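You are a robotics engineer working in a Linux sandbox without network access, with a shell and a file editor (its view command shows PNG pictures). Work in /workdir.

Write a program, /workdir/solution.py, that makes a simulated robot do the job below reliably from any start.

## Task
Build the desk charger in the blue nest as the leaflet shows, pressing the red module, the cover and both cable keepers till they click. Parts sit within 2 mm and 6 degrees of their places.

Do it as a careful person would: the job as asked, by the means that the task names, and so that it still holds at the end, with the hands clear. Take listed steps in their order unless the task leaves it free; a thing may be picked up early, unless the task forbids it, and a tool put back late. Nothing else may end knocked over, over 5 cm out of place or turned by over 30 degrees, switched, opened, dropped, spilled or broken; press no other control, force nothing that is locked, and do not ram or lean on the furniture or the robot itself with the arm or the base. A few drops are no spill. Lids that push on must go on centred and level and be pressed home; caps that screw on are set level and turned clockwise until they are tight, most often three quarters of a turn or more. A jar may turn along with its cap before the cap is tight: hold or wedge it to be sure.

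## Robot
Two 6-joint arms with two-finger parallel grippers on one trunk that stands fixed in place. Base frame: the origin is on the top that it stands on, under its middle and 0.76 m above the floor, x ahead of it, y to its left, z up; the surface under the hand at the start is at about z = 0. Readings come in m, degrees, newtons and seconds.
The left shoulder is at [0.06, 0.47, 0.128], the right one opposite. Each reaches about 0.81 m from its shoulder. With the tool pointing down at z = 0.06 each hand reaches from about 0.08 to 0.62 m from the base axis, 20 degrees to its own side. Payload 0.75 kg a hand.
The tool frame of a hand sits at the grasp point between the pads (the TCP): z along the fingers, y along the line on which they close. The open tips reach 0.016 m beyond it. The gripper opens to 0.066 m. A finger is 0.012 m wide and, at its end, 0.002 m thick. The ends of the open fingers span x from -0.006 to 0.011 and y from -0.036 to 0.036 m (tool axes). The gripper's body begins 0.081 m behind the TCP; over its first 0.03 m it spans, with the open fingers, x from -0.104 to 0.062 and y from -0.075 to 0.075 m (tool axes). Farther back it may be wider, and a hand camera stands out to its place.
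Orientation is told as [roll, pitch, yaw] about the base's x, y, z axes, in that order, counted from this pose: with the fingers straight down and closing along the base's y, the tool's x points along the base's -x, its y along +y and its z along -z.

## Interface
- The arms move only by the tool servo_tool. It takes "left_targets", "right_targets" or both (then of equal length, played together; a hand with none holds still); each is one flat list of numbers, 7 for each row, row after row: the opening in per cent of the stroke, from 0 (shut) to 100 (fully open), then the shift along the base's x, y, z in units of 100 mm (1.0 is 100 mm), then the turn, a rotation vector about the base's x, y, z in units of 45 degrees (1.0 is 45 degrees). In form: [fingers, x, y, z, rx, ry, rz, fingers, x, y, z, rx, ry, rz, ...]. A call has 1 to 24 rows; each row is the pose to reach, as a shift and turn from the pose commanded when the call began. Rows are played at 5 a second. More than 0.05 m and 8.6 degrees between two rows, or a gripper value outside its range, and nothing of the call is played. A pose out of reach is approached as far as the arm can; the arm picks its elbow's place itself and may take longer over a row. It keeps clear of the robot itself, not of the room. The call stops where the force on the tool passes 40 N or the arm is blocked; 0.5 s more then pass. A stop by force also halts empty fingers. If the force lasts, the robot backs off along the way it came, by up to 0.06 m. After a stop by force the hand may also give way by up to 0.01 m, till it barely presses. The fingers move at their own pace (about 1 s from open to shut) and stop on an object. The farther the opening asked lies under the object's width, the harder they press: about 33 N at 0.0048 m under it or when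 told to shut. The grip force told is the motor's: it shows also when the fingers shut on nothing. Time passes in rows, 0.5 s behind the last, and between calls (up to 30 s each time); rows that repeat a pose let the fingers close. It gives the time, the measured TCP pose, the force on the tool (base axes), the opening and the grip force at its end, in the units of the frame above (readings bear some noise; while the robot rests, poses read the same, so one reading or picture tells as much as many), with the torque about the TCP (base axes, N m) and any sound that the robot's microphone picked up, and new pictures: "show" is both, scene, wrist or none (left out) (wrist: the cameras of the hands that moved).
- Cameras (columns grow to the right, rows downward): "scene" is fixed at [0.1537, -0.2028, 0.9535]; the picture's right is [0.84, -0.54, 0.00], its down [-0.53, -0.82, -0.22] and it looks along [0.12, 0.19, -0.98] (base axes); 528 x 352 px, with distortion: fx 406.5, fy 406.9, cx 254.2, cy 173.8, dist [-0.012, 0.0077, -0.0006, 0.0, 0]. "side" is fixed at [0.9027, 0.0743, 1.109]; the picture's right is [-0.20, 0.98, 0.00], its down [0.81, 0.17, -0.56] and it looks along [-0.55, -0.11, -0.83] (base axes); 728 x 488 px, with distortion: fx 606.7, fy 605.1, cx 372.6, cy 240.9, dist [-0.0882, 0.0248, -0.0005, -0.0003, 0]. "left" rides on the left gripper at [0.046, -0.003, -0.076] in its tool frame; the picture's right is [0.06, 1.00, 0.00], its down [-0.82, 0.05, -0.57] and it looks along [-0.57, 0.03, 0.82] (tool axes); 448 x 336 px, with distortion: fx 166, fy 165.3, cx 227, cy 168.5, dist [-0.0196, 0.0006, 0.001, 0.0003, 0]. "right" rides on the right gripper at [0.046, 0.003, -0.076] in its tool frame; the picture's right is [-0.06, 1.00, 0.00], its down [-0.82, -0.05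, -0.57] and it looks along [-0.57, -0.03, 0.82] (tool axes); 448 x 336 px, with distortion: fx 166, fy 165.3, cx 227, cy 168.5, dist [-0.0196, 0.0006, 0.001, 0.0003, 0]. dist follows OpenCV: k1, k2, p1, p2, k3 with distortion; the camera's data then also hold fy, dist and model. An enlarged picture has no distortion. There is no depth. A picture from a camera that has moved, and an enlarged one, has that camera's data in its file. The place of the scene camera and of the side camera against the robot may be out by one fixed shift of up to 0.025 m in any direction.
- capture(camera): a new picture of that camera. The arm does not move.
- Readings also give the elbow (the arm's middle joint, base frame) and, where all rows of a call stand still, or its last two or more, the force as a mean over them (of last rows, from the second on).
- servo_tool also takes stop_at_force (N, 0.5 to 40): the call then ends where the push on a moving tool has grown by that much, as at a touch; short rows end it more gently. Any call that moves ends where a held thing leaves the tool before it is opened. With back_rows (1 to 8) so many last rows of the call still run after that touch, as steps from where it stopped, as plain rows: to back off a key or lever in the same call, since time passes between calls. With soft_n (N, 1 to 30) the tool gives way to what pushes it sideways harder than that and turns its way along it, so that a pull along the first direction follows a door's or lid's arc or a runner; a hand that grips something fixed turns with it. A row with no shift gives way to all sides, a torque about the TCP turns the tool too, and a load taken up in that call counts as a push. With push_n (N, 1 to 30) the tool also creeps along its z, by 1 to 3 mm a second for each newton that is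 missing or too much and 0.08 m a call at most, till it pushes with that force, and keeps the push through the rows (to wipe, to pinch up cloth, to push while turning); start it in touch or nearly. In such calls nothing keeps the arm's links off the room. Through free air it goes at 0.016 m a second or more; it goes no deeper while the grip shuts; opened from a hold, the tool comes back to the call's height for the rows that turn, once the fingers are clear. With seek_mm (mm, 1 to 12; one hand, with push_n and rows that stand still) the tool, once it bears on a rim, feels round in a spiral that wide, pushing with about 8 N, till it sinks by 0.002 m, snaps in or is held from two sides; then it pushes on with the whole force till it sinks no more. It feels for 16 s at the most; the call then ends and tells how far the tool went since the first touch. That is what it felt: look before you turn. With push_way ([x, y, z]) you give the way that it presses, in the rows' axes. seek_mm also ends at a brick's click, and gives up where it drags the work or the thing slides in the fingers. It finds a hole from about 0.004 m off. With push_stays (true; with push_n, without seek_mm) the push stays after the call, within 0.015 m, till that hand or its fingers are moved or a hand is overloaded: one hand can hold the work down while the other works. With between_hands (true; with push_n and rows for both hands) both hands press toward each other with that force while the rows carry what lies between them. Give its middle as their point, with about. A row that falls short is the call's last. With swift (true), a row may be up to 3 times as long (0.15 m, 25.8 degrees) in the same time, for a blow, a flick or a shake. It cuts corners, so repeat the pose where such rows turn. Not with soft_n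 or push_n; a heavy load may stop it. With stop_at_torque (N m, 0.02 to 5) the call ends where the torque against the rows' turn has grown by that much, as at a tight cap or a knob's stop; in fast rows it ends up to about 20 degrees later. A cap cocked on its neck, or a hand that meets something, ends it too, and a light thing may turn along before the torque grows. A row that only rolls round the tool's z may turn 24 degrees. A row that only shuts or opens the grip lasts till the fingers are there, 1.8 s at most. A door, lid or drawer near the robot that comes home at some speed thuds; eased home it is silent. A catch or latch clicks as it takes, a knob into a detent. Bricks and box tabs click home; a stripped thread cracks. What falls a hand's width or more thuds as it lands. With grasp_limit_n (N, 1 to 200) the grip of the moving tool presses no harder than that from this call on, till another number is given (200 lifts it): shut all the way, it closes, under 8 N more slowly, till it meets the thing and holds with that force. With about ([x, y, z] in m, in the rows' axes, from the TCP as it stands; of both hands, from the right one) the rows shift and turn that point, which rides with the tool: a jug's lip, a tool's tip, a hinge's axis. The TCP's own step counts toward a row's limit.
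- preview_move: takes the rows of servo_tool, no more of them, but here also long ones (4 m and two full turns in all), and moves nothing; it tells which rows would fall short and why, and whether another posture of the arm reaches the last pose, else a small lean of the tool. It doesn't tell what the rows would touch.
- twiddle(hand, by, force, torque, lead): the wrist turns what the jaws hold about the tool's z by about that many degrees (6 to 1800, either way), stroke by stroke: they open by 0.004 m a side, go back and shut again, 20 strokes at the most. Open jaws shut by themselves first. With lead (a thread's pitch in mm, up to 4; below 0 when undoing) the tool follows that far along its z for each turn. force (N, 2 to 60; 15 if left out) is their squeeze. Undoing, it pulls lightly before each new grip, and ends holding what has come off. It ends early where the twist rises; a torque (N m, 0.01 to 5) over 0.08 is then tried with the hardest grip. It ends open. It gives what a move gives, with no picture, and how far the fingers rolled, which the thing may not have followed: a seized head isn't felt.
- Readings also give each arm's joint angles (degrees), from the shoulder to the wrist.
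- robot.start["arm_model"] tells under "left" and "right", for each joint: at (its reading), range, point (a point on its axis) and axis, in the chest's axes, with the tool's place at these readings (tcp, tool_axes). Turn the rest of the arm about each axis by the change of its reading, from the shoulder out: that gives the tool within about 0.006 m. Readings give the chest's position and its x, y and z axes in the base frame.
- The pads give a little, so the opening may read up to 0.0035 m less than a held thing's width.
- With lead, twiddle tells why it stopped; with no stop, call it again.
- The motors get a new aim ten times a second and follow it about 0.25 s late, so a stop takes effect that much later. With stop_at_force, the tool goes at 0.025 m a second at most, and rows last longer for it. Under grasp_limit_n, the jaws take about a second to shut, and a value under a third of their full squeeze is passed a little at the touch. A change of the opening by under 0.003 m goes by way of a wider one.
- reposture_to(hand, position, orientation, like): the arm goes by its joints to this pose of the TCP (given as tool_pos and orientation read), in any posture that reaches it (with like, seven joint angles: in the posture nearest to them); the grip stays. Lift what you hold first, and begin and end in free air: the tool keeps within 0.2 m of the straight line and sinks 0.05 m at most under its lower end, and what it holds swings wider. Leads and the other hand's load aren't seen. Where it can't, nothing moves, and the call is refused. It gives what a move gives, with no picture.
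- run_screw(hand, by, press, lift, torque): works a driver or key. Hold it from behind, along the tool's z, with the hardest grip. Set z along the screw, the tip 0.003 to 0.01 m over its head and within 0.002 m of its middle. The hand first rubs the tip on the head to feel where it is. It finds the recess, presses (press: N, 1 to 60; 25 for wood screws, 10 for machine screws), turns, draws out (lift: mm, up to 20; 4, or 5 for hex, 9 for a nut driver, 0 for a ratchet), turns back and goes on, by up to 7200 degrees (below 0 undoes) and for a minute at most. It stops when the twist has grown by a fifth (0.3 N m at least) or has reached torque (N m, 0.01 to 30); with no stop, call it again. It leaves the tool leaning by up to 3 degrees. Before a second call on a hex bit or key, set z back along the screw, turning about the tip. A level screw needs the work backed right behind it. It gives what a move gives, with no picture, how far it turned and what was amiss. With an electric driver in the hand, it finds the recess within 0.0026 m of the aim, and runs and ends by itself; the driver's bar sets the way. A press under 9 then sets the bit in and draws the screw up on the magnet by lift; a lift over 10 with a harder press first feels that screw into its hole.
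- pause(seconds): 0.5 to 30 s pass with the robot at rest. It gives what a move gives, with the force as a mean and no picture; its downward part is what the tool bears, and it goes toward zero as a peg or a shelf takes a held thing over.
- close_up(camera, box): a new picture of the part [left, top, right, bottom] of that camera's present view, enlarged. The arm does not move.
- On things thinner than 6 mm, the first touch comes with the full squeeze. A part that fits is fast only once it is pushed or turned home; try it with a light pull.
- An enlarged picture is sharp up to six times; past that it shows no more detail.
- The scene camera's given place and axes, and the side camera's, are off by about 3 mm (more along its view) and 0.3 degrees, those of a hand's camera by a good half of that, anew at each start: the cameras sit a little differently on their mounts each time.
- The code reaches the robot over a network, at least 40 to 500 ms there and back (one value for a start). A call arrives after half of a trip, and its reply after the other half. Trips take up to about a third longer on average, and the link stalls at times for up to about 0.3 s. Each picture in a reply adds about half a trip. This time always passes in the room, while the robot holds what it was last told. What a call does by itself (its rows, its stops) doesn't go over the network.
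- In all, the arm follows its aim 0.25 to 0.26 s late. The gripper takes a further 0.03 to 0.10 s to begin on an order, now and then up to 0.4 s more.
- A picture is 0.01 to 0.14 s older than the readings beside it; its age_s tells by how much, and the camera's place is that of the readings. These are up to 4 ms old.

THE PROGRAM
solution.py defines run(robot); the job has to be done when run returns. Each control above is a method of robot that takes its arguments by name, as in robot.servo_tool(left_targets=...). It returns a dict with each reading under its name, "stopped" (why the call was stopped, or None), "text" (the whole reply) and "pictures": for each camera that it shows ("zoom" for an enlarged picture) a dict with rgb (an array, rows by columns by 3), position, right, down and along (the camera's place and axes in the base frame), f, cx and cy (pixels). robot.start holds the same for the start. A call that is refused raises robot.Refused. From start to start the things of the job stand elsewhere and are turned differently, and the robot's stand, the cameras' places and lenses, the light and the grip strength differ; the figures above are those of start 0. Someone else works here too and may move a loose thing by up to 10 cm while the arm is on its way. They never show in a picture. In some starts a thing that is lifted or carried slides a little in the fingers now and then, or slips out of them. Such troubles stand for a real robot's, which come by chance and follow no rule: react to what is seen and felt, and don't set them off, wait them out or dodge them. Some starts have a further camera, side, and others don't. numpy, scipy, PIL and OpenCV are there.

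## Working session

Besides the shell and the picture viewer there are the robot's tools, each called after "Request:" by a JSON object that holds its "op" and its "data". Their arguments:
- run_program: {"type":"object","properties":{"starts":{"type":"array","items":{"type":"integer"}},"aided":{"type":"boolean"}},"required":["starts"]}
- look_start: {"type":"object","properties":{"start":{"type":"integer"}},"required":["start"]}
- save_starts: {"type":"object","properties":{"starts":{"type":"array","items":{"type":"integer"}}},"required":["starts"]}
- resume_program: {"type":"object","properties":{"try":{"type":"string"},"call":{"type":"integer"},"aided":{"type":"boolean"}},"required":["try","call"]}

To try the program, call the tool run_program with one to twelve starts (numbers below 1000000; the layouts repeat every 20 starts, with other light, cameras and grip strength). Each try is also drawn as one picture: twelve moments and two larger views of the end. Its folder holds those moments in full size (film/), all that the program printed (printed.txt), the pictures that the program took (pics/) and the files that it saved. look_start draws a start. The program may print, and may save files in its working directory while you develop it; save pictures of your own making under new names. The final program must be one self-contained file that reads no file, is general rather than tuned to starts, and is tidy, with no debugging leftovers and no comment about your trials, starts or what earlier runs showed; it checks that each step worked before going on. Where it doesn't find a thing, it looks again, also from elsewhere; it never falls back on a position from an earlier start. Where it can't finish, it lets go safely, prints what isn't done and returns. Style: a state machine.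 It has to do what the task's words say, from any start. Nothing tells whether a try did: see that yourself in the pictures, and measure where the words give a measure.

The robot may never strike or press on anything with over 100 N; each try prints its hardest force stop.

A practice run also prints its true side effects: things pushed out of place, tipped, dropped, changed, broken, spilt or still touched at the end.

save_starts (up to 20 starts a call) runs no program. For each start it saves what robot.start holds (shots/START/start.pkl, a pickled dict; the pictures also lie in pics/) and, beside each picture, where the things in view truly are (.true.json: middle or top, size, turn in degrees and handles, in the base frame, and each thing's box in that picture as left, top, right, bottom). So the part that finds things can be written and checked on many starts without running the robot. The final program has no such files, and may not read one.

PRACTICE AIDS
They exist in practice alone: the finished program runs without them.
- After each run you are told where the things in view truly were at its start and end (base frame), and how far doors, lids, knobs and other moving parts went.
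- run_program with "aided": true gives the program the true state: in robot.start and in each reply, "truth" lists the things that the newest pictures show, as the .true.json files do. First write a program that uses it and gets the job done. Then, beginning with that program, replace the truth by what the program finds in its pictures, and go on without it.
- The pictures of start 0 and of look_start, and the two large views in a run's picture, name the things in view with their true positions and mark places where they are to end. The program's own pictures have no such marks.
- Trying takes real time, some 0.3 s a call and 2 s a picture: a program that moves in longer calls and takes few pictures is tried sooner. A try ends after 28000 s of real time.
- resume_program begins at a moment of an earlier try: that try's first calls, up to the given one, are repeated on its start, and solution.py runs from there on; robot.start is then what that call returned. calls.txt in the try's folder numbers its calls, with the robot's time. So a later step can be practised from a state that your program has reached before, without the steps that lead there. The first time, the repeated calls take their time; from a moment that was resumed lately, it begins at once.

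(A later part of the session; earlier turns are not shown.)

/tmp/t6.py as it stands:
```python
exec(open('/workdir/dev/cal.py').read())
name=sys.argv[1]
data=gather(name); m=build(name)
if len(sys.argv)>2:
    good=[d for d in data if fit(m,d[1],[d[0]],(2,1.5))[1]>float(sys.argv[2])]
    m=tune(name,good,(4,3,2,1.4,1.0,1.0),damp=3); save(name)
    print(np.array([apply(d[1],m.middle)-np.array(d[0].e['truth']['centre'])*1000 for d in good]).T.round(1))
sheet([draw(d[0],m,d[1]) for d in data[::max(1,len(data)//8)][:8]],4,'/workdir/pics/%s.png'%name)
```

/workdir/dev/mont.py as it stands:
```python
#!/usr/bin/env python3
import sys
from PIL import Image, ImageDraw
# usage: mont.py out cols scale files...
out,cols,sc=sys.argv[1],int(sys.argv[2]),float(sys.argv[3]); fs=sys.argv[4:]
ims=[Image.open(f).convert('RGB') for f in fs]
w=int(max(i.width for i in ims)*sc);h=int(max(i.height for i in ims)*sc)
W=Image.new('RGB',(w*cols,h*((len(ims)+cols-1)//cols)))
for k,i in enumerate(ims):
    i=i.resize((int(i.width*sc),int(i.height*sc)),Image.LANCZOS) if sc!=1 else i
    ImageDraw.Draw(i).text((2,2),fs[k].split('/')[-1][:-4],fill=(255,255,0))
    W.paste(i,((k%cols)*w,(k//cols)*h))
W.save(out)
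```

```bash
cd /workdir; cat dev/base0.py; cat dev/lab.py; cat dev/e2.py; cat dev/e4.py; cat /tmp/t3.py
```

```text
import numpy as np, time, os, sys, pickle
from scipy.spatial.transform import Rotation as Rot
np.set_printoptions(precision=4, suppress=True, linewidth=160)
R0=np.diag([-1.,1,-1])
def rpy(r,p,y): return Rot.from_euler('xyz',[r,p,y],degrees=True).as_matrix()@R0
def rv(R): return Rot.from_matrix(R).as_rotvec()
def Rv(v): return Rot.from_rotvec(v).as_matrix()
class Arm:
    def __init__(s,robot,side):
        s.robot=robot; s.side=side; s.read(robot.start); s.cp=s.p.copy(); s.cR=s.R.copy(); s.g=100
    def read(s,r):
        s.r=r; s.p=np.array(r[s.side+'_tool_pos']); s.R=rpy(*r[s.side+'_orientation']); s.q=np.array(r[s.side+'_joint angles'])
    def move(s,p,R=None,g=None,step=0.03,astep=8,hold=1,**kw):
        p=np.array(p,float); R=s.cR if R is None else R; g=s.g if g is None else g
        n=max(1,int(np.ceil(max(np.linalg.norm(p-s.cp)/step,np.degrees(np.linalg.norm(rv(R@s.cR.T)))/astep))))
        while True:
            d=p-s.cp; w=rv(R@s.cR.T); k=min(n,24-hold)
            rows=[[g,*(d*i/n*10),*(np.degrees(w)*i/n/45)] for i in range(1,k+1)]
            if k==n: rows+=[rows[-1]]*hold
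            r=s.robot.servo_tool(**{s.side+'_targets':[float(x) for row in rows for x in row]},**kw)
            s.cp=s.cp+d*k/n; s.cR=Rv(w*k/n)@s.cR; s.g=g; s.read(r); n-=k
            if r['stopped']: print('STOPPED',r['stopped']); break
            if n==0: break
        return r
    def show(s,tag=''):
        print(tag,'cmd',s.cp,'err mm',(s.p-s.cp)*1000,'deg',np.degrees(rv(s.R@s.cR.T)),'q',s.q,'F',s.r[s.side+'_ft_force'],'w',s.r[s.side+'_grip_width'],s.r[s.side+'_finger_force'],'t',s.r['clock'])
def proj(pic,P):
    d=np.atleast_2d(P)-pic['position']; z=d@pic['along']
    return np.c_[d@pic['right']/z*pic['f']+pic['cx'],d@pic['down']/z*pic.get('fy',pic['f'])+pic['cy']]
def zoom(robot,cam,uv,k):
    W,H={'scene':(528,352),'side':(728,488)}.get(cam,(448,336))
    w,h=W/k,H/k
    l=min(max(uv[0]-w/2,0),W-w); t=min(max(uv[1]-h/2,0),H-h)
    return robot.close_up(camera=cam,box=[float(l),float(t),float(l+w),float(t+h)])['pictures']['zoom']
L1,L2,L3,A0=0.30594,0.3,0.1997,np.radians(11.31)
def Rx(a): return Rv([a,0,0])
def Ry(a): return Rv([0,a,0])
def Rz(a): return Rv([0,0,a])
def fk(side,q):
    s=1 if side=='right' else -1
    q=np.radians(q)
    S=np.array([0.06,-0.47*s,0.1281]); A=Rz(s*q[0])
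    E=S+A@Ry(q[1]+A0)@[0,0,L1]; B=A@Ry(q[1]+q[3]); W=E+B@[0,0,L2]
    R=B@Rz(s*q[4])@Ry(q[5])@Rz(s*q[6])
    return W+R[:,2]*L3,R
def ik(side,p,R):
    s=1 if side=='right' else -1
    W=p-R[:,2]*L3-np.array([0.06,-0.47*s,0.1281])
    h=np.arctan2(W[1],W[0]); d=np.linalg.norm(W)
    c=(d*d-L1*L1-L2*L2)/(2*L1*L2)
    if abs(c)>1: return None
    b=np.arccos(c); u=np.arctan2(np.hypot(W[0],W[1]),W[2])-np.arctan2(L2*np.sin(b),L1+L2*np.cos(b))
    M=(Rz(h)@Ry(u+b)).T@R
    a,p5,c6=Rot.from_matrix(M).as_euler('ZYZ')
    return np.degrees([s*h,u-A0,0,b+A0,s*a,p5,s*c6])
def ok(q): return q is not None and 22<q[3]<170 and -95<q[1]<68 and 15<q[5]<122 and abs(q[6])<168 and abs(q[4])<120
CAM={'left':np.array([0.046,-0.003,-0.076]),'right':np.array([0.046,0.003,-0.076])}
def goto(a,p,R,it=2,**kw):
    p=np.array(p,float)
    a.move(p,R,**kw)
    for i in range(it):
        a.move(a.cp+(p-a.p),Rv(rv(R@a.R.T))@a.cR)
def jmove(a,p,R,g=None):
    q1=ik(a.side,np.array(p),R); q0=ik(a.side,a.cp,a.cR)
    if q0 is None: q0=a.q
    g=a.g if g is None else g
    n=1
    while True:
        P=[fk(a.side,q0+(q1-q0)*i/n) for i in range(n+1)]
        if all(np.linalg.norm(P[i+1][0]-P[i][0])<0.04 and np.degrees(np.linalg.norm(rv(P[i+1][1]@P[i][1].T)))<8 for i in range(n)): break
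        n+=1
    P=P[1:]+[P[-1]]
    while P:
        c,P=P[:18],P[18:]
        rows=[[g,*((x-a.cp)*10),*(np.degrees(rv(y@a.cR.T))/45)] for x,y in c]
        r=a.robot.servo_tool(**{a.side+'_targets':[float(x) for row in rows for x in row]})
        a.cp,a.cR=c[-1]; a.g=g; a.read(r)
        if r['stopped']: print('STOPPED',r['stopped']); return
import sys,pickle,glob,time,json,os
from PIL import Image
import numpy as np
np.set_printoptions(precision=3,suppress=True,linewidth=170)
def src(*names):
    return ''.join(open(f).read() for f in sorted(glob.glob('/workdir/src/*.py')) if not names or os.path.basename(f)[0] in names)
def logs(pat):
    out=[]
    for d in sorted(glob.glob('/workdir/runs/'+pat)):
        if not os.path.exists(d+'/log.pkl'): continue
        for e in pickle.load(open(d+'/log.pkl','rb')):
            e['dir']=d; e['run']=os.path.basename(d); out.append(e)
    return out
def pic_of(e):
    return dict(e['cam'],rgb=np.array(Image.open(f"{e['dir']}/{e['name']}.png").convert('RGB')))
def sheet(ims,cols,out='/workdir/pics/z.png'):
    h=max(i.shape[0] for i in ims); w=max(i.shape[1] for i in ims)
    W=np.zeros((h*((len(ims)+cols-1)//cols),w*cols,3),np.uint8)
    for k,i in enumerate(ims): W[k//cols*h:k//cols*h+i.shape[0],k%cols*w:k%cols*w+i.shape[1]]=i
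    Image.fromarray(W).save(out)
def draw(view,model,T,label='',k=1,base=None):
    import cv2
    g=sys.modules['__main__'].__dict__
    im=np.clip(view.rgb,0,255).astype(np.uint8) if base is None else base
    if k!=1 and base is None: im=cv2.resize(im,None,fx=k,fy=k,interpolation=cv2.INTER_CUBIC)
    c=g['Contour'](view,model,T,3000)
    if len(c.index)>3:
        c.lay(T); c.search(4); s=c.support()
        for p,v in zip((c.pixels+0.5)*k-0.5,s):
            x,y=int(round(p[0])),int(round(p[1]))
            if 0<=x<im.shape[1] and 0<=y<im.shape[0]: im[y,x]=(0,255,255) if v>0.35 else (255,0,255)
    if label: cv2.putText(im,label,(3,12),0,0.4,(255,255,0))
    return im
def ortho(view,T,z,xr,yr,s,grid=10):
    import cv2
    g=sys.modules['__main__'].__dict__
    xs=np.arange(-xr*s,xr*s+1)/s; ys=-np.arange(-yr*s,yr*s+1)/s
    Xg,Yg=np.meshgrid(xs,ys)
    uv=view.project(g['apply'](T,np.dstack([Xg,Yg,0*Xg+z])))[0].astype('f4')
    im=np.clip(cv2.remap(view.rgb,uv,None,cv2.INTER_CUBIC),0,255).astype(np.uint8)
    for x in range(-(xr//grid)*grid,xr+1,grid):
        im[::4,int((x+xr)*s)]=(255,0,0); cv2.putText(im,str(x),(int((x+xr)*s)+1,10),0,0.33,(255,255,0))
    for y in range(-(yr//grid)*grid,yr+1,grid):
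        im[int((yr-y)*s),::4]=(255,0,0); cv2.putText(im,str(y),(1,int((yr-y)*s)-1),0,0.33,(255,255,0))
    return im
def truth_pose(t):
    g=sys.modules['__main__'].__dict__
    return g['pose'](g['rot']([0,0,t['yaw']]),np.array(t['centre'])*1000)
from PIL import Image
LOG=[]
HOME={'left':[0.2,0.25,0.17],'right':[0.2,-0.25,0.17]}
def keep(name,a,pic,t=None):
    Image.fromarray(pic['rgb']).save(name+'.png')
    e=dict(name=name,cam={k:v for k,v in pic.items() if k!='rgb'},truth=t)
    if a: e.update(side=a.side,q=a.q.copy(),p=a.p.copy(),R=a.R.copy(),cp=a.cp.copy(),cR=a.cR.copy(),F=a.r[a.side+'_ft_force'],w=a.r[a.side+'_grip_width'])
    LOG.append(e)
def polar(side,h,r,z,roll=0):
    s=1 if side=='right' else -1
    return np.array([0.06+r*np.cos(np.radians(h)),-0.47*s+s*r*np.sin(np.radians(h)),z]),rpy(0,0,s*h+roll)
def pj(p,P):
    import cv2
    d=np.atleast_2d(P)-p['position']; c=d@np.c_[p['right'],p['down'],p['along']]
    return cv2.projectPoints(c,np.zeros(3),np.zeros(3),np.array([[p['f'],0,p['cx']],[0,p['fy'],p['cy']],[0,0,1]]),p['dist'])[0][:,0]
def aim(a,c):
    w=robot0['pictures'][a.side]; R00=rpy(*robot0[a.side+'_orientation']); M=a.R@R00.T
    v=dict(w,position=a.p+M@(w['position']-robot0[a.side+'_tool_pos']),right=M@w['right'],down=M@w['down'],along=M@w['along'])
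    return pj(v,c)[0]
def run(robot):
    global robot0
    robot0=robot.start
    A={'left':Arm(robot,'left'),'right':Arm(robot,'right')}
    rng=np.random.default_rng(int(abs(robot.start['pictures']['scene']['position'][0])*1e4))
    for s,a in A.items():
        jmove(a,*polar(s,a.q[0],0.17,max(a.p[2],0.2)))
        jmove(a,*polar(s,150,0.2,0.2))
    r=robot.capture(camera='scene'); keep('scene',None,r['pictures']['scene'],r['truth']); sc=r['pictures']['scene']
    T=r['truth']
    ty=[t for t in T if t['name']=='kit tray']; ty=ty[0]['centre'][1] if ty else 0
    k=0
    for x in (0.22,0.44):
        for y in (-0.2,0,0.2):
            keep(f'tile{k}',None,zoom(robot,'scene',pj(sc,[x,y+ty,0])[0],2.6*400/sc['f']),T); k+=1
    for s,a in A.items(): jmove(a,*polar(s,70,0.22,0.17))
    want=['assembly nest','lower housing','top cover','main board','orange port block','blue port block','cooling block','light guide','control module','cable keeper','mains inlet']
    jobs=[(t,'left' if t['centre'][1]>0 else 'right') for t in T if t['name'] in want]
    jobs+=[(t,'right' if s=='left' else 'left') for t,s in jobs if t['name']=='assembly nest']
    for side,a in A.items():
      for i,(t,s) in enumerate(jobs):
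        if s!=side: continue
        S=np.array([0.06,0.47 if side=='left' else -0.47])
        big=max(t['size'])>0.08; nest=t['name']=='assembly nest'
        for k,y0 in enumerate(np.linspace(-130,130,6 if nest else 3)*(1 if a.q[6]*(1 if side=='left' else -1)<0 else -1)):
            c=np.array(t['centre']); h=np.degrees(np.arctan2(c[1]-S[1],c[0]-S[0]))
            for tr in range(60):
                yaw=y0+rng.uniform(-30,30); lean=rng.uniform(0,tr*0.8)
                tilt=rng.uniform(-15,25)
                R=Rz(np.radians(h))@Ry(-np.radians(lean))@Rz(np.radians(yaw))@Ry(-np.radians(tilt))@R0
                off=[rng.uniform(-0.005,0.04),0,rng.uniform(0.085,0.12) if nest else 0.075 if big else rng.uniform(0.035,0.06)]
                if big: off[0]=0.035
                p=c-R@np.array(off)
                q=ik(side,p,R)
                body=p+np.array([[-0.115,y,z] for y in(-0.04,0.04) for z in (-0.08,-0.13)]+[[x,y,-0.08] for x in(-0.03,0.062) for y in (-0.075,0.075)]+[[0,y,0.016] for y in(-0.04,0.04)])@R.T
                if ok(q) and body[:,2].min()>0.05 and (body[:,0]-0.53*body[:,2]).max()<0.53 and body[:,1].min()>ty-0.40 and body[:,0].min()>0.05: break
            else: print('no',t['name'],y0); continue
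            # go by way of a higher pose
            for pp,RR in ((a.cp,a.cR),(p,R)):
                pass
            qa=ik(side,a.cp,a.cR); qm=(qa+q)/2; qm[1]-=10; qm[3]+=4
            jmove(a,*fk(side,qm)); jmove(a,p,R)
            nm=f"{t['name'].replace(' ','_')}{i}_{k}"
            rr=robot.close_up(camera=side,box=box(aim(a,c),1.8 if big else 2.8 if t['name']=='main board' else 4.2))
            tt=[u for u in rr['truth'] if u['name']==t['name']]
            if tt: t=min(tt,key=lambda u:np.linalg.norm(np.array(u['centre'])-c))
            keep(nm,a,rr['pictures']['zoom'],t)
      qm=ik(side,a.cp,a.cR); qm[1]-=25; jmove(a,*fk(side,qm))
      jmove(a,*polar(side,70,0.22,0.17))
      for g in (100,50,0):
          a.move(a.cp,g=g,hold=5)
          keep(f'fing_{side}_{g}',a,robot.close_up(camera=side,box=box((227,150),2.5))['pictures']['zoom'])
    pickle.dump(LOG,open('log.pkl','wb'))
def box(uv,k):
    W,H=448,336; w,h=W/k,H/k
    l=min(max(uv[0]-w/2,0),W-w); t=min(max(uv[1]-h/2,0),H-h)
    return [float(l),float(t),float(l+w),float(t+h)]
LOG=[]
def rec(tag,a,qt=None):
    r=a.r; s=a.side
    LOG.append(dict(tag=tag,side=s,cp=a.cp.copy(),cR=a.cR.copy(),p=a.p.copy(),R=a.R.copy(),q=a.q.copy(),F=np.array(r[s+'_ft_force']),M=np.array(r[s+'_ft_torque']),t=r['clock'],qt=qt))
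def qrows(a,qs,tag,qt=None,**kw):
    P=[fk(a.side,q) for q in qs]
    rws=[[a.g,*((x-a.cp)*10),*(np.degrees(rv(y@a.cR.T))/45)] for x,y in P]
    r=a.robot.servo_tool(**{a.side+'_targets':[float(x) for row in rws for x in row]},**kw)
    a.cp,a.cR=P[-1]; a.read(r); rec(tag,a,qt); return r
def run(robot):
    T=robot.start['truth']; nest=[t for t in T if t['name']=='assembly nest'][0]
    side='left' if nest['centre'][1]>0 else 'right'; other='left' if side=='right' else 'right'
    b=Arm(robot,other); jmove(b,*fk(other,ik(other,b.p+[0,0.1 if other=='left' else -0.1,0.05],b.R)))
    a=Arm(robot,side)
    c=np.array(nest['centre']); s=1 if side=='right' else -1
    P=np.array([c[0],c[1],0.10]); 
    r=robot.reposture_to(hand=side,position=[float(x) for x in P],orientation=[0,0,s*60.])
    a.read(r); a.cp=P.copy(); a.cR=rpy(0,0,s*60); rec('creep',a)
    for t in (.5,.5,1,1,2,4,8,16): a.read(robot.pause(seconds=t)); rec('creep',a)
    q0=ik(side,a.cp,a.cR); E=np.eye(7)
    for x in np.arange(0.07,1.3,.07): qrows(a,[q0+(E[0]+E[6])*x],'waist')
    for t in (1,2,4): a.read(robot.pause(seconds=t)); rec('creep',a)
    rng=np.random.default_rng(0)
    D=np.array([.33,.68,0,.52,.15,.25,.3]); mask=D>0
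    for i in range(12):
        q=q0+mask*rng.uniform(-1,1,7)
        qrows(a,[q+D*k*np.array([1,1,1,-1,1,1,1]) for k in (1.6,1.6,-1.4,-1.4,1.2,1.2,-1,-1,.8,.8,-.6,-.6,0)],'dith',q)
        if i%4==0: a.read(robot.pause(seconds=2)); rec('dith+',a,q)
    o=ik(side,a.cp,a.cR)-ik(side,a.p,a.R)
    for i in range(10):
        p=a.p+rng.normal(0,0.002,3); p[2]=0.093+rng.normal(0,.002); R=Rv(rng.normal(0,0.008,3))@rpy(0,0,s*60); qt=ik(side,p,R)
        for it in range(4):
            d=qt-ik(side,a.p,a.R)
            if it: o+=0.8*d
            k=np.clip(d/0.04,-1,1)*0.85
            qrows(a,[qt+o+D*k]*3+[qt+o],f'edge{it}',qt)
        a.read(robot.pause(seconds=2)); rec('edge+',a,qt)
    pickle.dump(LOG,open('e3.pkl','wb'))
exec(open('/workdir/dev/base0.py').read())
exec(open('/workdir/dev/tune.py').read())
from scipy.optimize import least_squares
D=pickle.load(open('/workdir/dev/nest_poses.pkl','rb'))
def mount(side):
    s=1 if side=='left' else -1
    r=unit(np.array([0.0595*s,0.9982,0])); a=unit(np.array([-0.5745,0.0343*s,0.8178])); r=unit(r-a*(a@r))
    return pose(np.c_[r,np.cross(a,r),a],[46.4,-2.8*s,-75.7])
K=[0,1,3,4,5,6]
for run in sorted({e['run'] for e,T in D}):
    obs=[]
    for e,T in D:
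        if e['run']!=run: continue
        C=camera_pose(e['cam']); Tr=pose(e['R'],e['p']*1000)
        M=inv(Tr)@C
        obs.append((e['side'],ik(e['side'],e['p'],e['R']),inv(T)@C,M,e))
    N0=truth_pose(obs[0][4]['truth']); N0[2,3]=0.6
    def res(x,show=False):
        N=nudged(N0,x[:6]); out=[]
        for side,q,NC,M,e in obs:
            y=x[7:21] if side=='left' else x[21:35]
            qq=q.copy(); qq[K]+=y[:6]
            r1=L1*np.sin(np.radians(q[1])+A0); r2=L2*np.sin(np.radians(q[1]+q[3]))
            qq[1]+=y[12]*(r1+r2*0.7)/0.4; qq[3]+=y[13]*r2/0.3
            p,R=fk(side,qq); C=pose(R,p*1000)@nudged(M,y[6:12])
            NC=NC.copy(); NC[:3,3]*=1+x[6]
            g=gap(C@inv(NC),N); out.append(g/[.3,.3,.3,.15,.15,.15])
            if show: print(side[0],g,np.sign(ik(side,e['cp'],e['cR'])-q)[K])
        pri=np.r_[.5,.5,.5,.02,.02,.4,.005,([2,2,2,4,3,4,2,2,2,.2,.2,.2,.7,.7]*2)]
        return np.r_[np.concatenate(out),x/pri]
    r=least_squares(res,np.zeros(35),loss='soft_l1'); x=r.x
    print(run,'nest',x[:7]); print(' L',x[7:21]); print(' R',x[21:]); res(x,True)
    print('M',[gap(o[3],mount(o[0])) for o in (obs[0],obs[-1])])
```

View /workdir/start0/pics/000_scene.png

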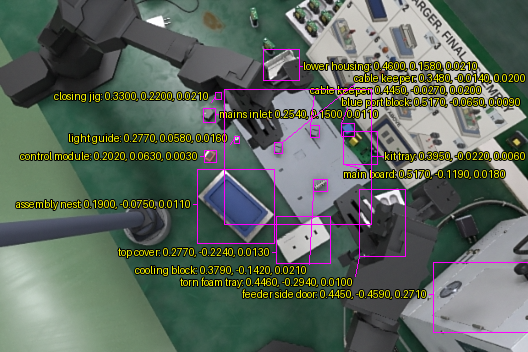

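```bash
cd /workdir; ls pics runs/007_start0 runs/007_start0/pics | head -150; cat shots/0/pics/*scene*.true.json | head -60
```

```text
pics:
board.png
cover.png
housing.png
nest.png
scene_all0.png
scene_all1.png
x.png
y.png
z.png
z2.png
z3.png

runs/007_start0:
assembly_nest0_0.png
assembly_nest0_1.png
assembly_nest0_2.png
assembly_nest0_3.png
assembly_nest0_4.png
assembly_nest0_5.png
assembly_nest12_0.png
assembly_nest12_1.png
assembly_nest12_2.png
assembly_nest12_3.png
assembly_nest12_4.png
assembly_nest12_5.png
blue_port_block4_1.png
cable_keeper10_0.png
cable_keeper10_1.png
cable_keeper10_2.png
cable_keeper11_0.png
cable_keeper11_1.png
cable_keeper11_2.png
calls.txt
control_module8_0.png
control_module8_1.png
control_module8_2.png
cooling_block6_0.png
cooling_block6_1.png
cooling_block6_2.png
film
film.png
fing_left_0.png
fing_left_100.png
fing_left_50.png
fing_right_0.png
fing_right_100.png
fing_right_50.png
light_guide7_0.png
light_guide7_1.png
light_guide7_2.png
log.pkl
lower_housing1_0.png
lower_housing1_1.png
lower_housing1_2.png
main_board2_0.png
main_board2_1.png
main_board2_2.png
mains_inlet3_0.png
mains_inlet3_1.png
mains_inlet3_2.png
orange_port_block5_0.png
orange_port_block5_1.png
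orange_port_block5_2.png
pics
printed.txt
scene.png
solution.py
tile0.png
tile1.png
tile2.png
tile3.png
tile4.png
tile5.png
top_cover9_0.png
top_cover9_1.png
top_cover9_2.png

runs/007_start0/pics:
000_left.json
000_left.png
000_right.json
000_right.png
000_scene.json
000_scene.png
000_side.json
000_side.png
007_scene.json
007_scene.png
008_zoom.json
008_zoom.png
009_zoom.json
009_zoom.png
010_zoom.json
010_zoom.png
011_zoom.json
011_zoom.png
012_zoom.json
012_zoom.png
013_zoom.json
013_zoom.png
020_zoom.json
020_zoom.png
024_zoom.json
024_zoom.png
028_zoom.json
028_zoom.png
032_zoom.json
032_zoom.png
036_zoom.json
036_zoom.png
040_zoom.json
040_zoom.png
043_zoom.json
043_zoom.png
047_zoom.json
047_zoom.png
051_zoom.json
051_zoom.png
054_zoom.json
054_zoom.png
058_zoom.json
058_zoom.png
062_zoom.json
062_zoom.png
066_zoom.json
066_zoom.png
069_zoom.json
069_zoom.png
074_zoom.json
074_zoom.png
077_zoom.json
077_zoom.png
081_zoom.json
081_zoom.png
084_zoom.json
084_zoom.png
088_zoom.json
088_zoom.png
091_zoom.json
091_zoom.png
095_zoom.json
095_zoom.png
100_zoom.json
100_zoom.png
102_zoom.json
102_zoom.png
105_zoom.json
105_zoom.png
108_zoom.json
{"time_s": 0.0, "things": [{"name": "assembly nest", "centre": [0.19, -0.075, 0.011], "size": [0.16, 0.09, 0.021], "yaw": -76.0, "tilt": 0, "foot_top_z": [0.0, 0.021], "box": [197, 169, 274, 243]}, {"name": "lower housing", "centre": [0.46, 0.158, 0.021], "size": [0.112, 0.058, 0.02], "yaw": 179.0, "tilt": 23, "foot_top_z": [0.0, 0.042], "box": [263, 49, 299, 80]}, {"name": "main board", "centre": [0.517, -0.119, 0.018], "size": [0.072, 0.046, 0.022], "yaw": -81.0, "tilt": 19, "foot_top_z": [0.0, 0.035], "box": [343, 131, 377, 164]}, {"name": "mains inlet", "centre": [0.254, 0.15, 0.011], "size": [0.018, 0.026, 0.021], "yaw": 110.0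, "tilt": 0, "foot_top_z": [0.0, 0.021], "box": [203, 108, 215, 122]}, {"name": "blue port block", "centre": [0.517, -0.065, 0.009], "size": [0.018, 0.021, 0.021], "yaw": 6.0, "tilt": 90, "foot_top_z": [0.0, 0.018], "box": [341, 123, 354, 136]}, {"name": "orange port block", "centre": [0.362, 0.066, 0.023], "size": [0.018, 0.021, 0.021], "yaw": 162.0, "tilt": 0, "foot_top_z": [0.012, 0.033]}, {"name": "cooling block", "centre": [0.379, -0.142, 0.021], "size": [0.01, 0.03, 0.026], "yaw": -90.0, "tilt": 0, "foot_top_z": [0.008, 0.034], "box": [313, 179, 327, 191]}, {"name": "light guide", "centre": [0.277, 0.058, 0.016], "size": [0.012, 0.012, 0.032], "yaw": 4.0, "tilt": 2, "foot_top_z": [0.0, 0.033], "box": [234, 136, 239, 143]}, {"name": "control module", "centre": [0.202, 0.063, 0.003], "size": [0.006, 0.026, 0.022], "yaw": -66.0, "tilt": 90, "foot_top_z": [0.0, 0.006], "box": [204, 150, 216, 162]}, {"name": "top cover", "centre": [0.277, -0.224, 0.013], "size": [0.112, 0.058, 0.018], "yaw": 178.0, "tilt": 10, "foot_top_z": [-0.001, 0.027], "box": [276, 216, 330, 263]}, {"name": "cable keeper", "centre": [0.445, -0.027, 0.02], "size": [0.014, 0.026, 0.016], "yaw": -50.0, "tilt": 0, "foot_top_z": [0.012, 0.028], "box": [310, 125, 319, 137]}, {"name": "cable keeper", "centre": [0.348, -0.014, 0.02], "size": [0.014, 0.026, 0.016], "yaw": 127.0, "tilt": 0, "foot_top_z": [0.012, 0.028], "box": [274, 142, 282, 153]}, {"name": "feeder side door", "centre": [0.445, -0.459, 0.271], "handles": [[0.486, -0.435, 0.325]], "moves": "turns", "axis": [0.0, 0.0, 1.0], "pivot": [0.376, -0.461, 0.0], "now": 0.0, "shut_open": [0.0, 110.0], "box": [433, 262, 531, 332]}, {"name": "kit tray", "centre": [0.395, -0.022, 0.006], "size": [0.35, 0.2, 0.012], "yaw": -90.0, "tilt": 0, "foot_top_z":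 [0.0, 0.012], "box": [224, 89, 371, 224]}, {"name": "closing jig", "centre": [0.33, 0.22, 0.021], "size": [0.09, 0.07, 0.042], "yaw": -90.0, "tilt": 0, "foot_top_z": [0.0, 0.042], "box": [215, 92, 221, 99]}, {"name": "torn foam tray", "centre": [0.446, -0.294, 0.01], "size": [0.132, 0.135, 0.02], "yaw": -105.0, "tilt": 0, "foot_top_z": [0.0, 0.02], "box": [359, 189, 405, 256]}]}
```

```bash
cd /workdir; export OMP_NUM_THREADS=1 OPENBLAS_NUM_THREADS=1; python dev/mont.py pics/z.png 6 0.6 runs/007_start*/blue_port*.png runs/007_start*/orange_port*.png; python dev/mont.py pics/z2.png 6 0.6 runs/007_start*/mains*.png runs/007_start*/cooling*.png; ls runs/007_start*/blue_port*.png runs/007_start*/orange_port*.png
```

```text
runs/007_start0/blue_port_block4_1.png
runs/007_start0/orange_port_block5_0.png
runs/007_start0/orange_port_block5_1.png
runs/007_start0/orange_port_block5_2.png
runs/007_start14/blue_port_block4_0.png
runs/007_start14/blue_port_block4_1.png
runs/007_start14/blue_port_block4_2.png
runs/007_start14/orange_port_block5_0.png
runs/007_start14/orange_port_block5_1.png
runs/007_start14/orange_port_block5_2.png
runs/007_start3/blue_port_block4_0.png
runs/007_start3/blue_port_block4_1.png
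runs/007_start3/blue_port_block4_2.png
runs/007_start3/orange_port_block5_0.png
runs/007_start3/orange_port_block5_1.png
runs/007_start3/orange_port_block5_2.png
runs/007_start8/blue_port_block4_0.png
runs/007_start8/blue_port_block4_1.png
runs/007_start8/blue_port_block4_2.png
runs/007_start8/orange_port_block5_1.png
```

View /workdir/pics/z.png

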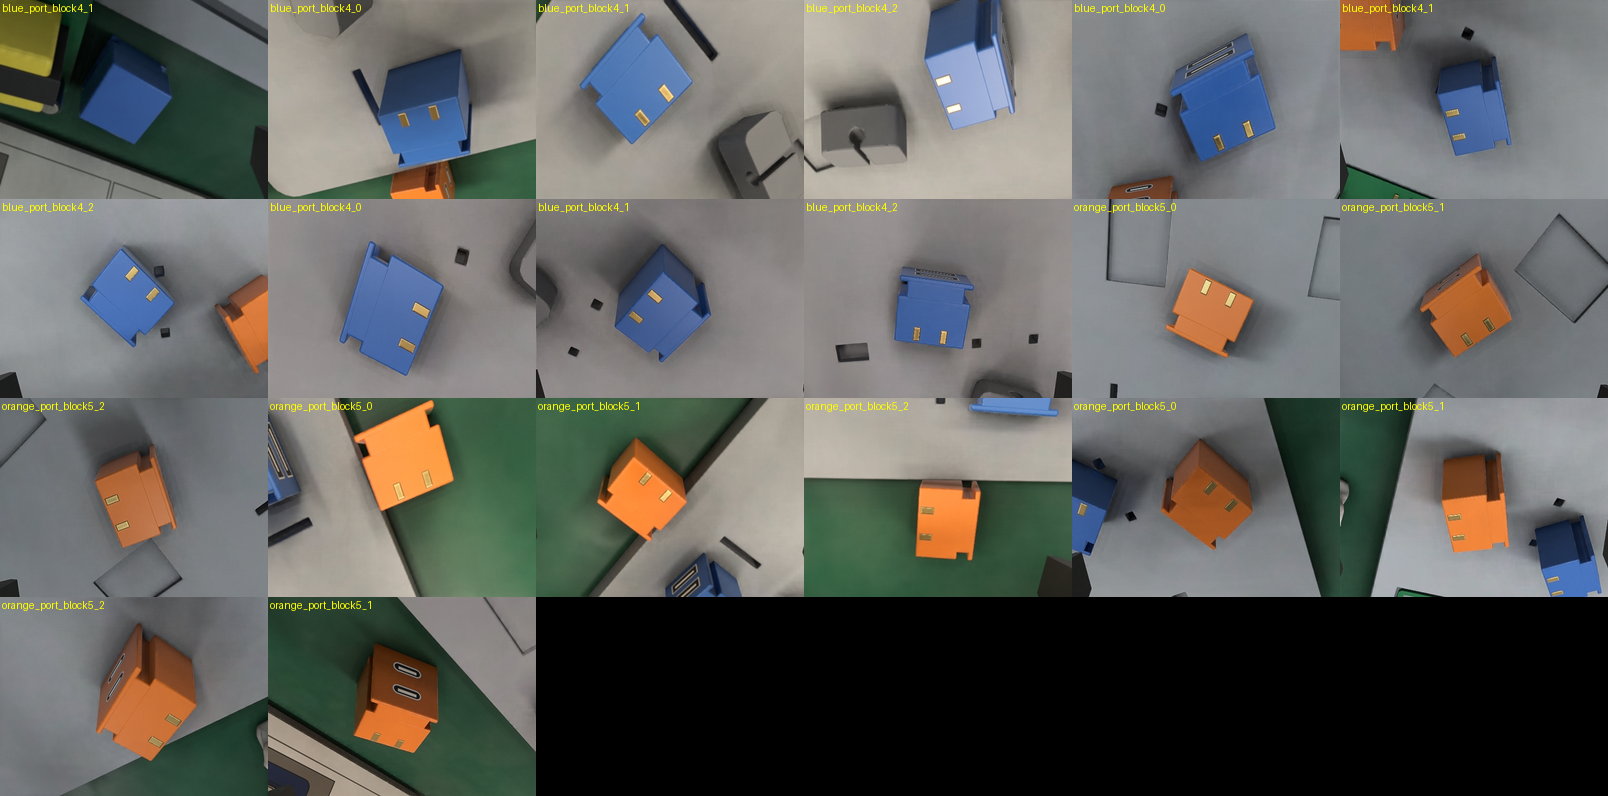

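View /workdir/pics/z2.png

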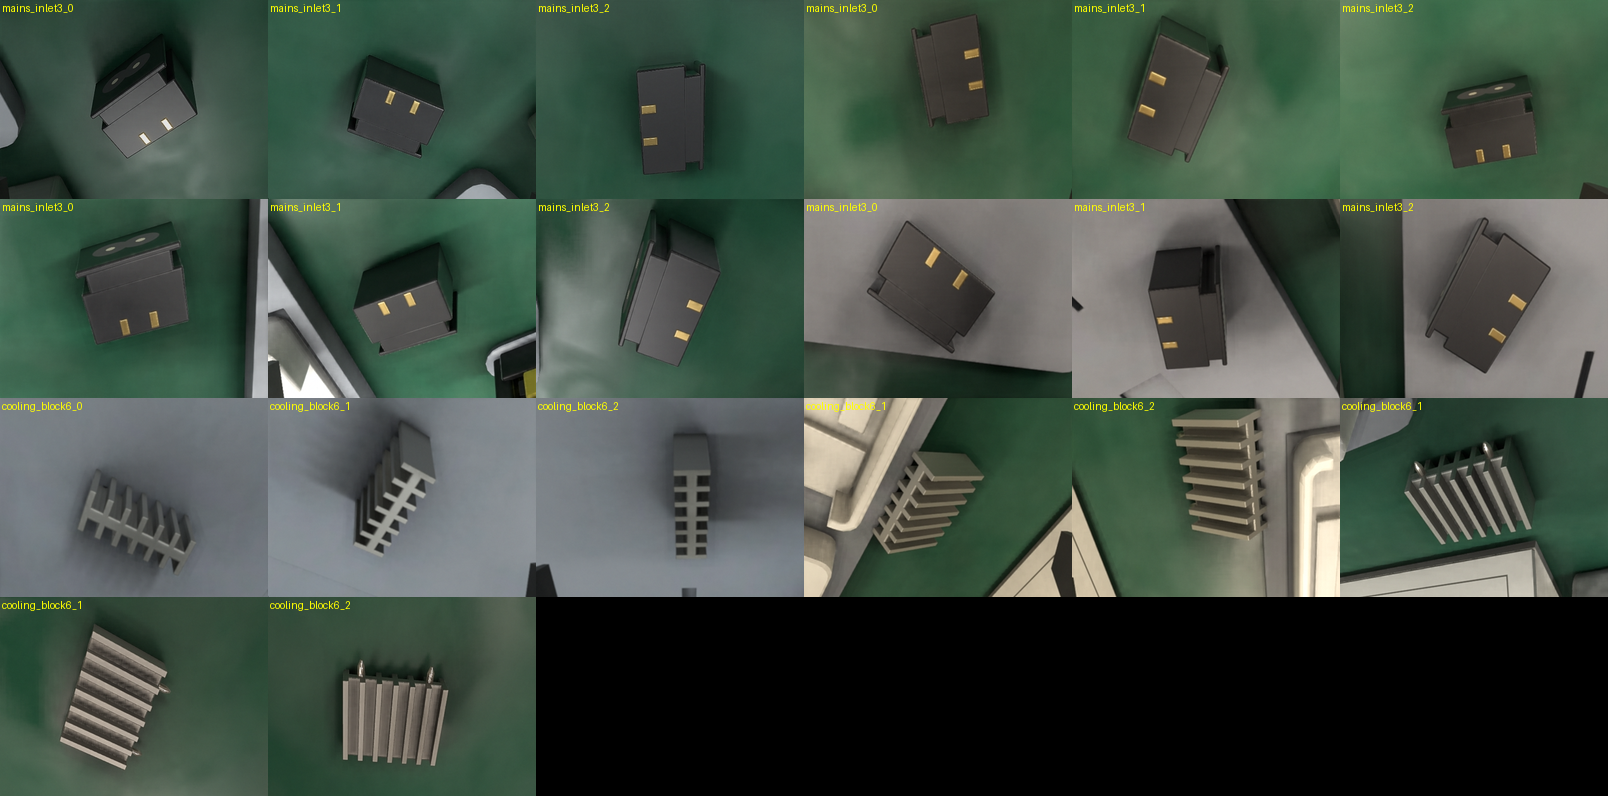

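```bash
cd /workdir; export OMP_NUM_THREADS=1 OPENBLAS_NUM_THREADS=1; (python /tmp/t6.py port > /tmp/o1 2>&1 &  python /tmp/t6.py inlet > /tmp/o2 2>&1; wait); cat /tmp/o1 /tmp/o2;  python dev/mont.py pics/z.png 6 0.6 runs/007_start*/light*.png runs/007_start*/control*.png; python dev/mont.py pics/z2.png 6 0.6 runs/007_start*/cable*.png
```

```text
0 orange_port_block5_0 0 0.72 [-1.3  1.6 -0.5] 0 1.7 | 0 orange_port_block5_1 0 0.73 [-0.5  1.4 -0.3] 0 0.5 | 0 orange_port_block5_2 0 0.63 [-0.1  2.3 -1.2] 0 0.3 | 0 blue_port_block4_1 90 0.59 [-0.1  4.9  0.1] 264 89.9 | 14 blue_port_block4_0 0 0.71 [ 0.8  2.9 -0.6] 0 0.3 | 14 blue_port_block4_1 0 0.65 [ 0.4  2.2 -0.7] 0 0.7 | 14 blue_port_block4_2 0 0.62 [ 0.   1.9 -0.8] 1 1.0 | 14 orange_port_block5_0 0 0.72 [0.7 1.9 1.4] 360 0.5 | 14 orange_port_block5_1 0 0.70 [-0.1  1.2  1.1] 360 0.4 | 14 orange_port_block5_2 0 0.70 [0.  0.8 1.4] 0 0.4 | 3 blue_port_block4_0 0 0.65 [-0.6  0.5  1.9] 360 0.3 | 3 blue_port_block4_1 0 0.61 [-1.5  0.5  1.3] 360 0.3 | 3 blue_port_block4_2 0 0.71 [-1.5 -0.1  1. ] 360 0.2 | 3 orange_port_block5_0 0 0.61 [-1.2 -1.3  1.7] 360 0.4 | 3 orange_port_block5_1 0 0.61 [-2.3 -0.3  1.4] 360 0.6 | 3 orange_port_block5_2 0 0.64 [-0.7 -0.3  1.3] 360 0.3 | 8 blue_port_block4_0 0 0.67 [-0.1  1.5  1.8] 0 1.5 | 8 blue_port_block4_1 0 0.60 [0.1 1.4 1.8] 1 0.3 | 8 blue_port_block4_2 0 0.67 [0.3 1.3 2.5] 1 0.8 | 8 orange_port_block5_1 0 0.71 [0.  1.7 2.9] 1 0.7 | 
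0 mains_inlet3_0 0 0.46 [-0.2  0.8  0.1] 360 0.7 | 0 mains_inlet3_1 0 0.55 [0.  0.8 0.8] 1 1.8 | 0 mains_inlet3_2 0 0.45 [-1.   0.4 -3.3] 0 0.6 | 14 mains_inlet3_0 0 0.45 [ 0.2  2.1 -2.6] 359 0.1 | 14 mains_inlet3_1 0 0.44 [-0.5  0.9  0.3] 360 0.4 | 14 mains_inlet3_2 0 0.51 [-0.2  1.4  0.3] 360 0.8 | 3 mains_inlet3_0 0 0.50 [-0.2 -1.3  4.4] 0 1.1 | 3 mains_inlet3_1 0 0.45 [-0.3 -0.6  2.8] 0 0.7 | 3 mains_inlet3_2 0 0.49 [-0.2 -1.3  2.6] 0 1.5 | 8 mains_inlet3_0 0 0.56 [-0.7  2.3  2.5] 0 1.0 | 8 mains_inlet3_1 0 0.43 [-1.3  2.2  2.7] 360 0.7 | 8 mains_inlet3_2 0 0.62 [-1.1  1.7  2.1] 0 2.0 | 
```

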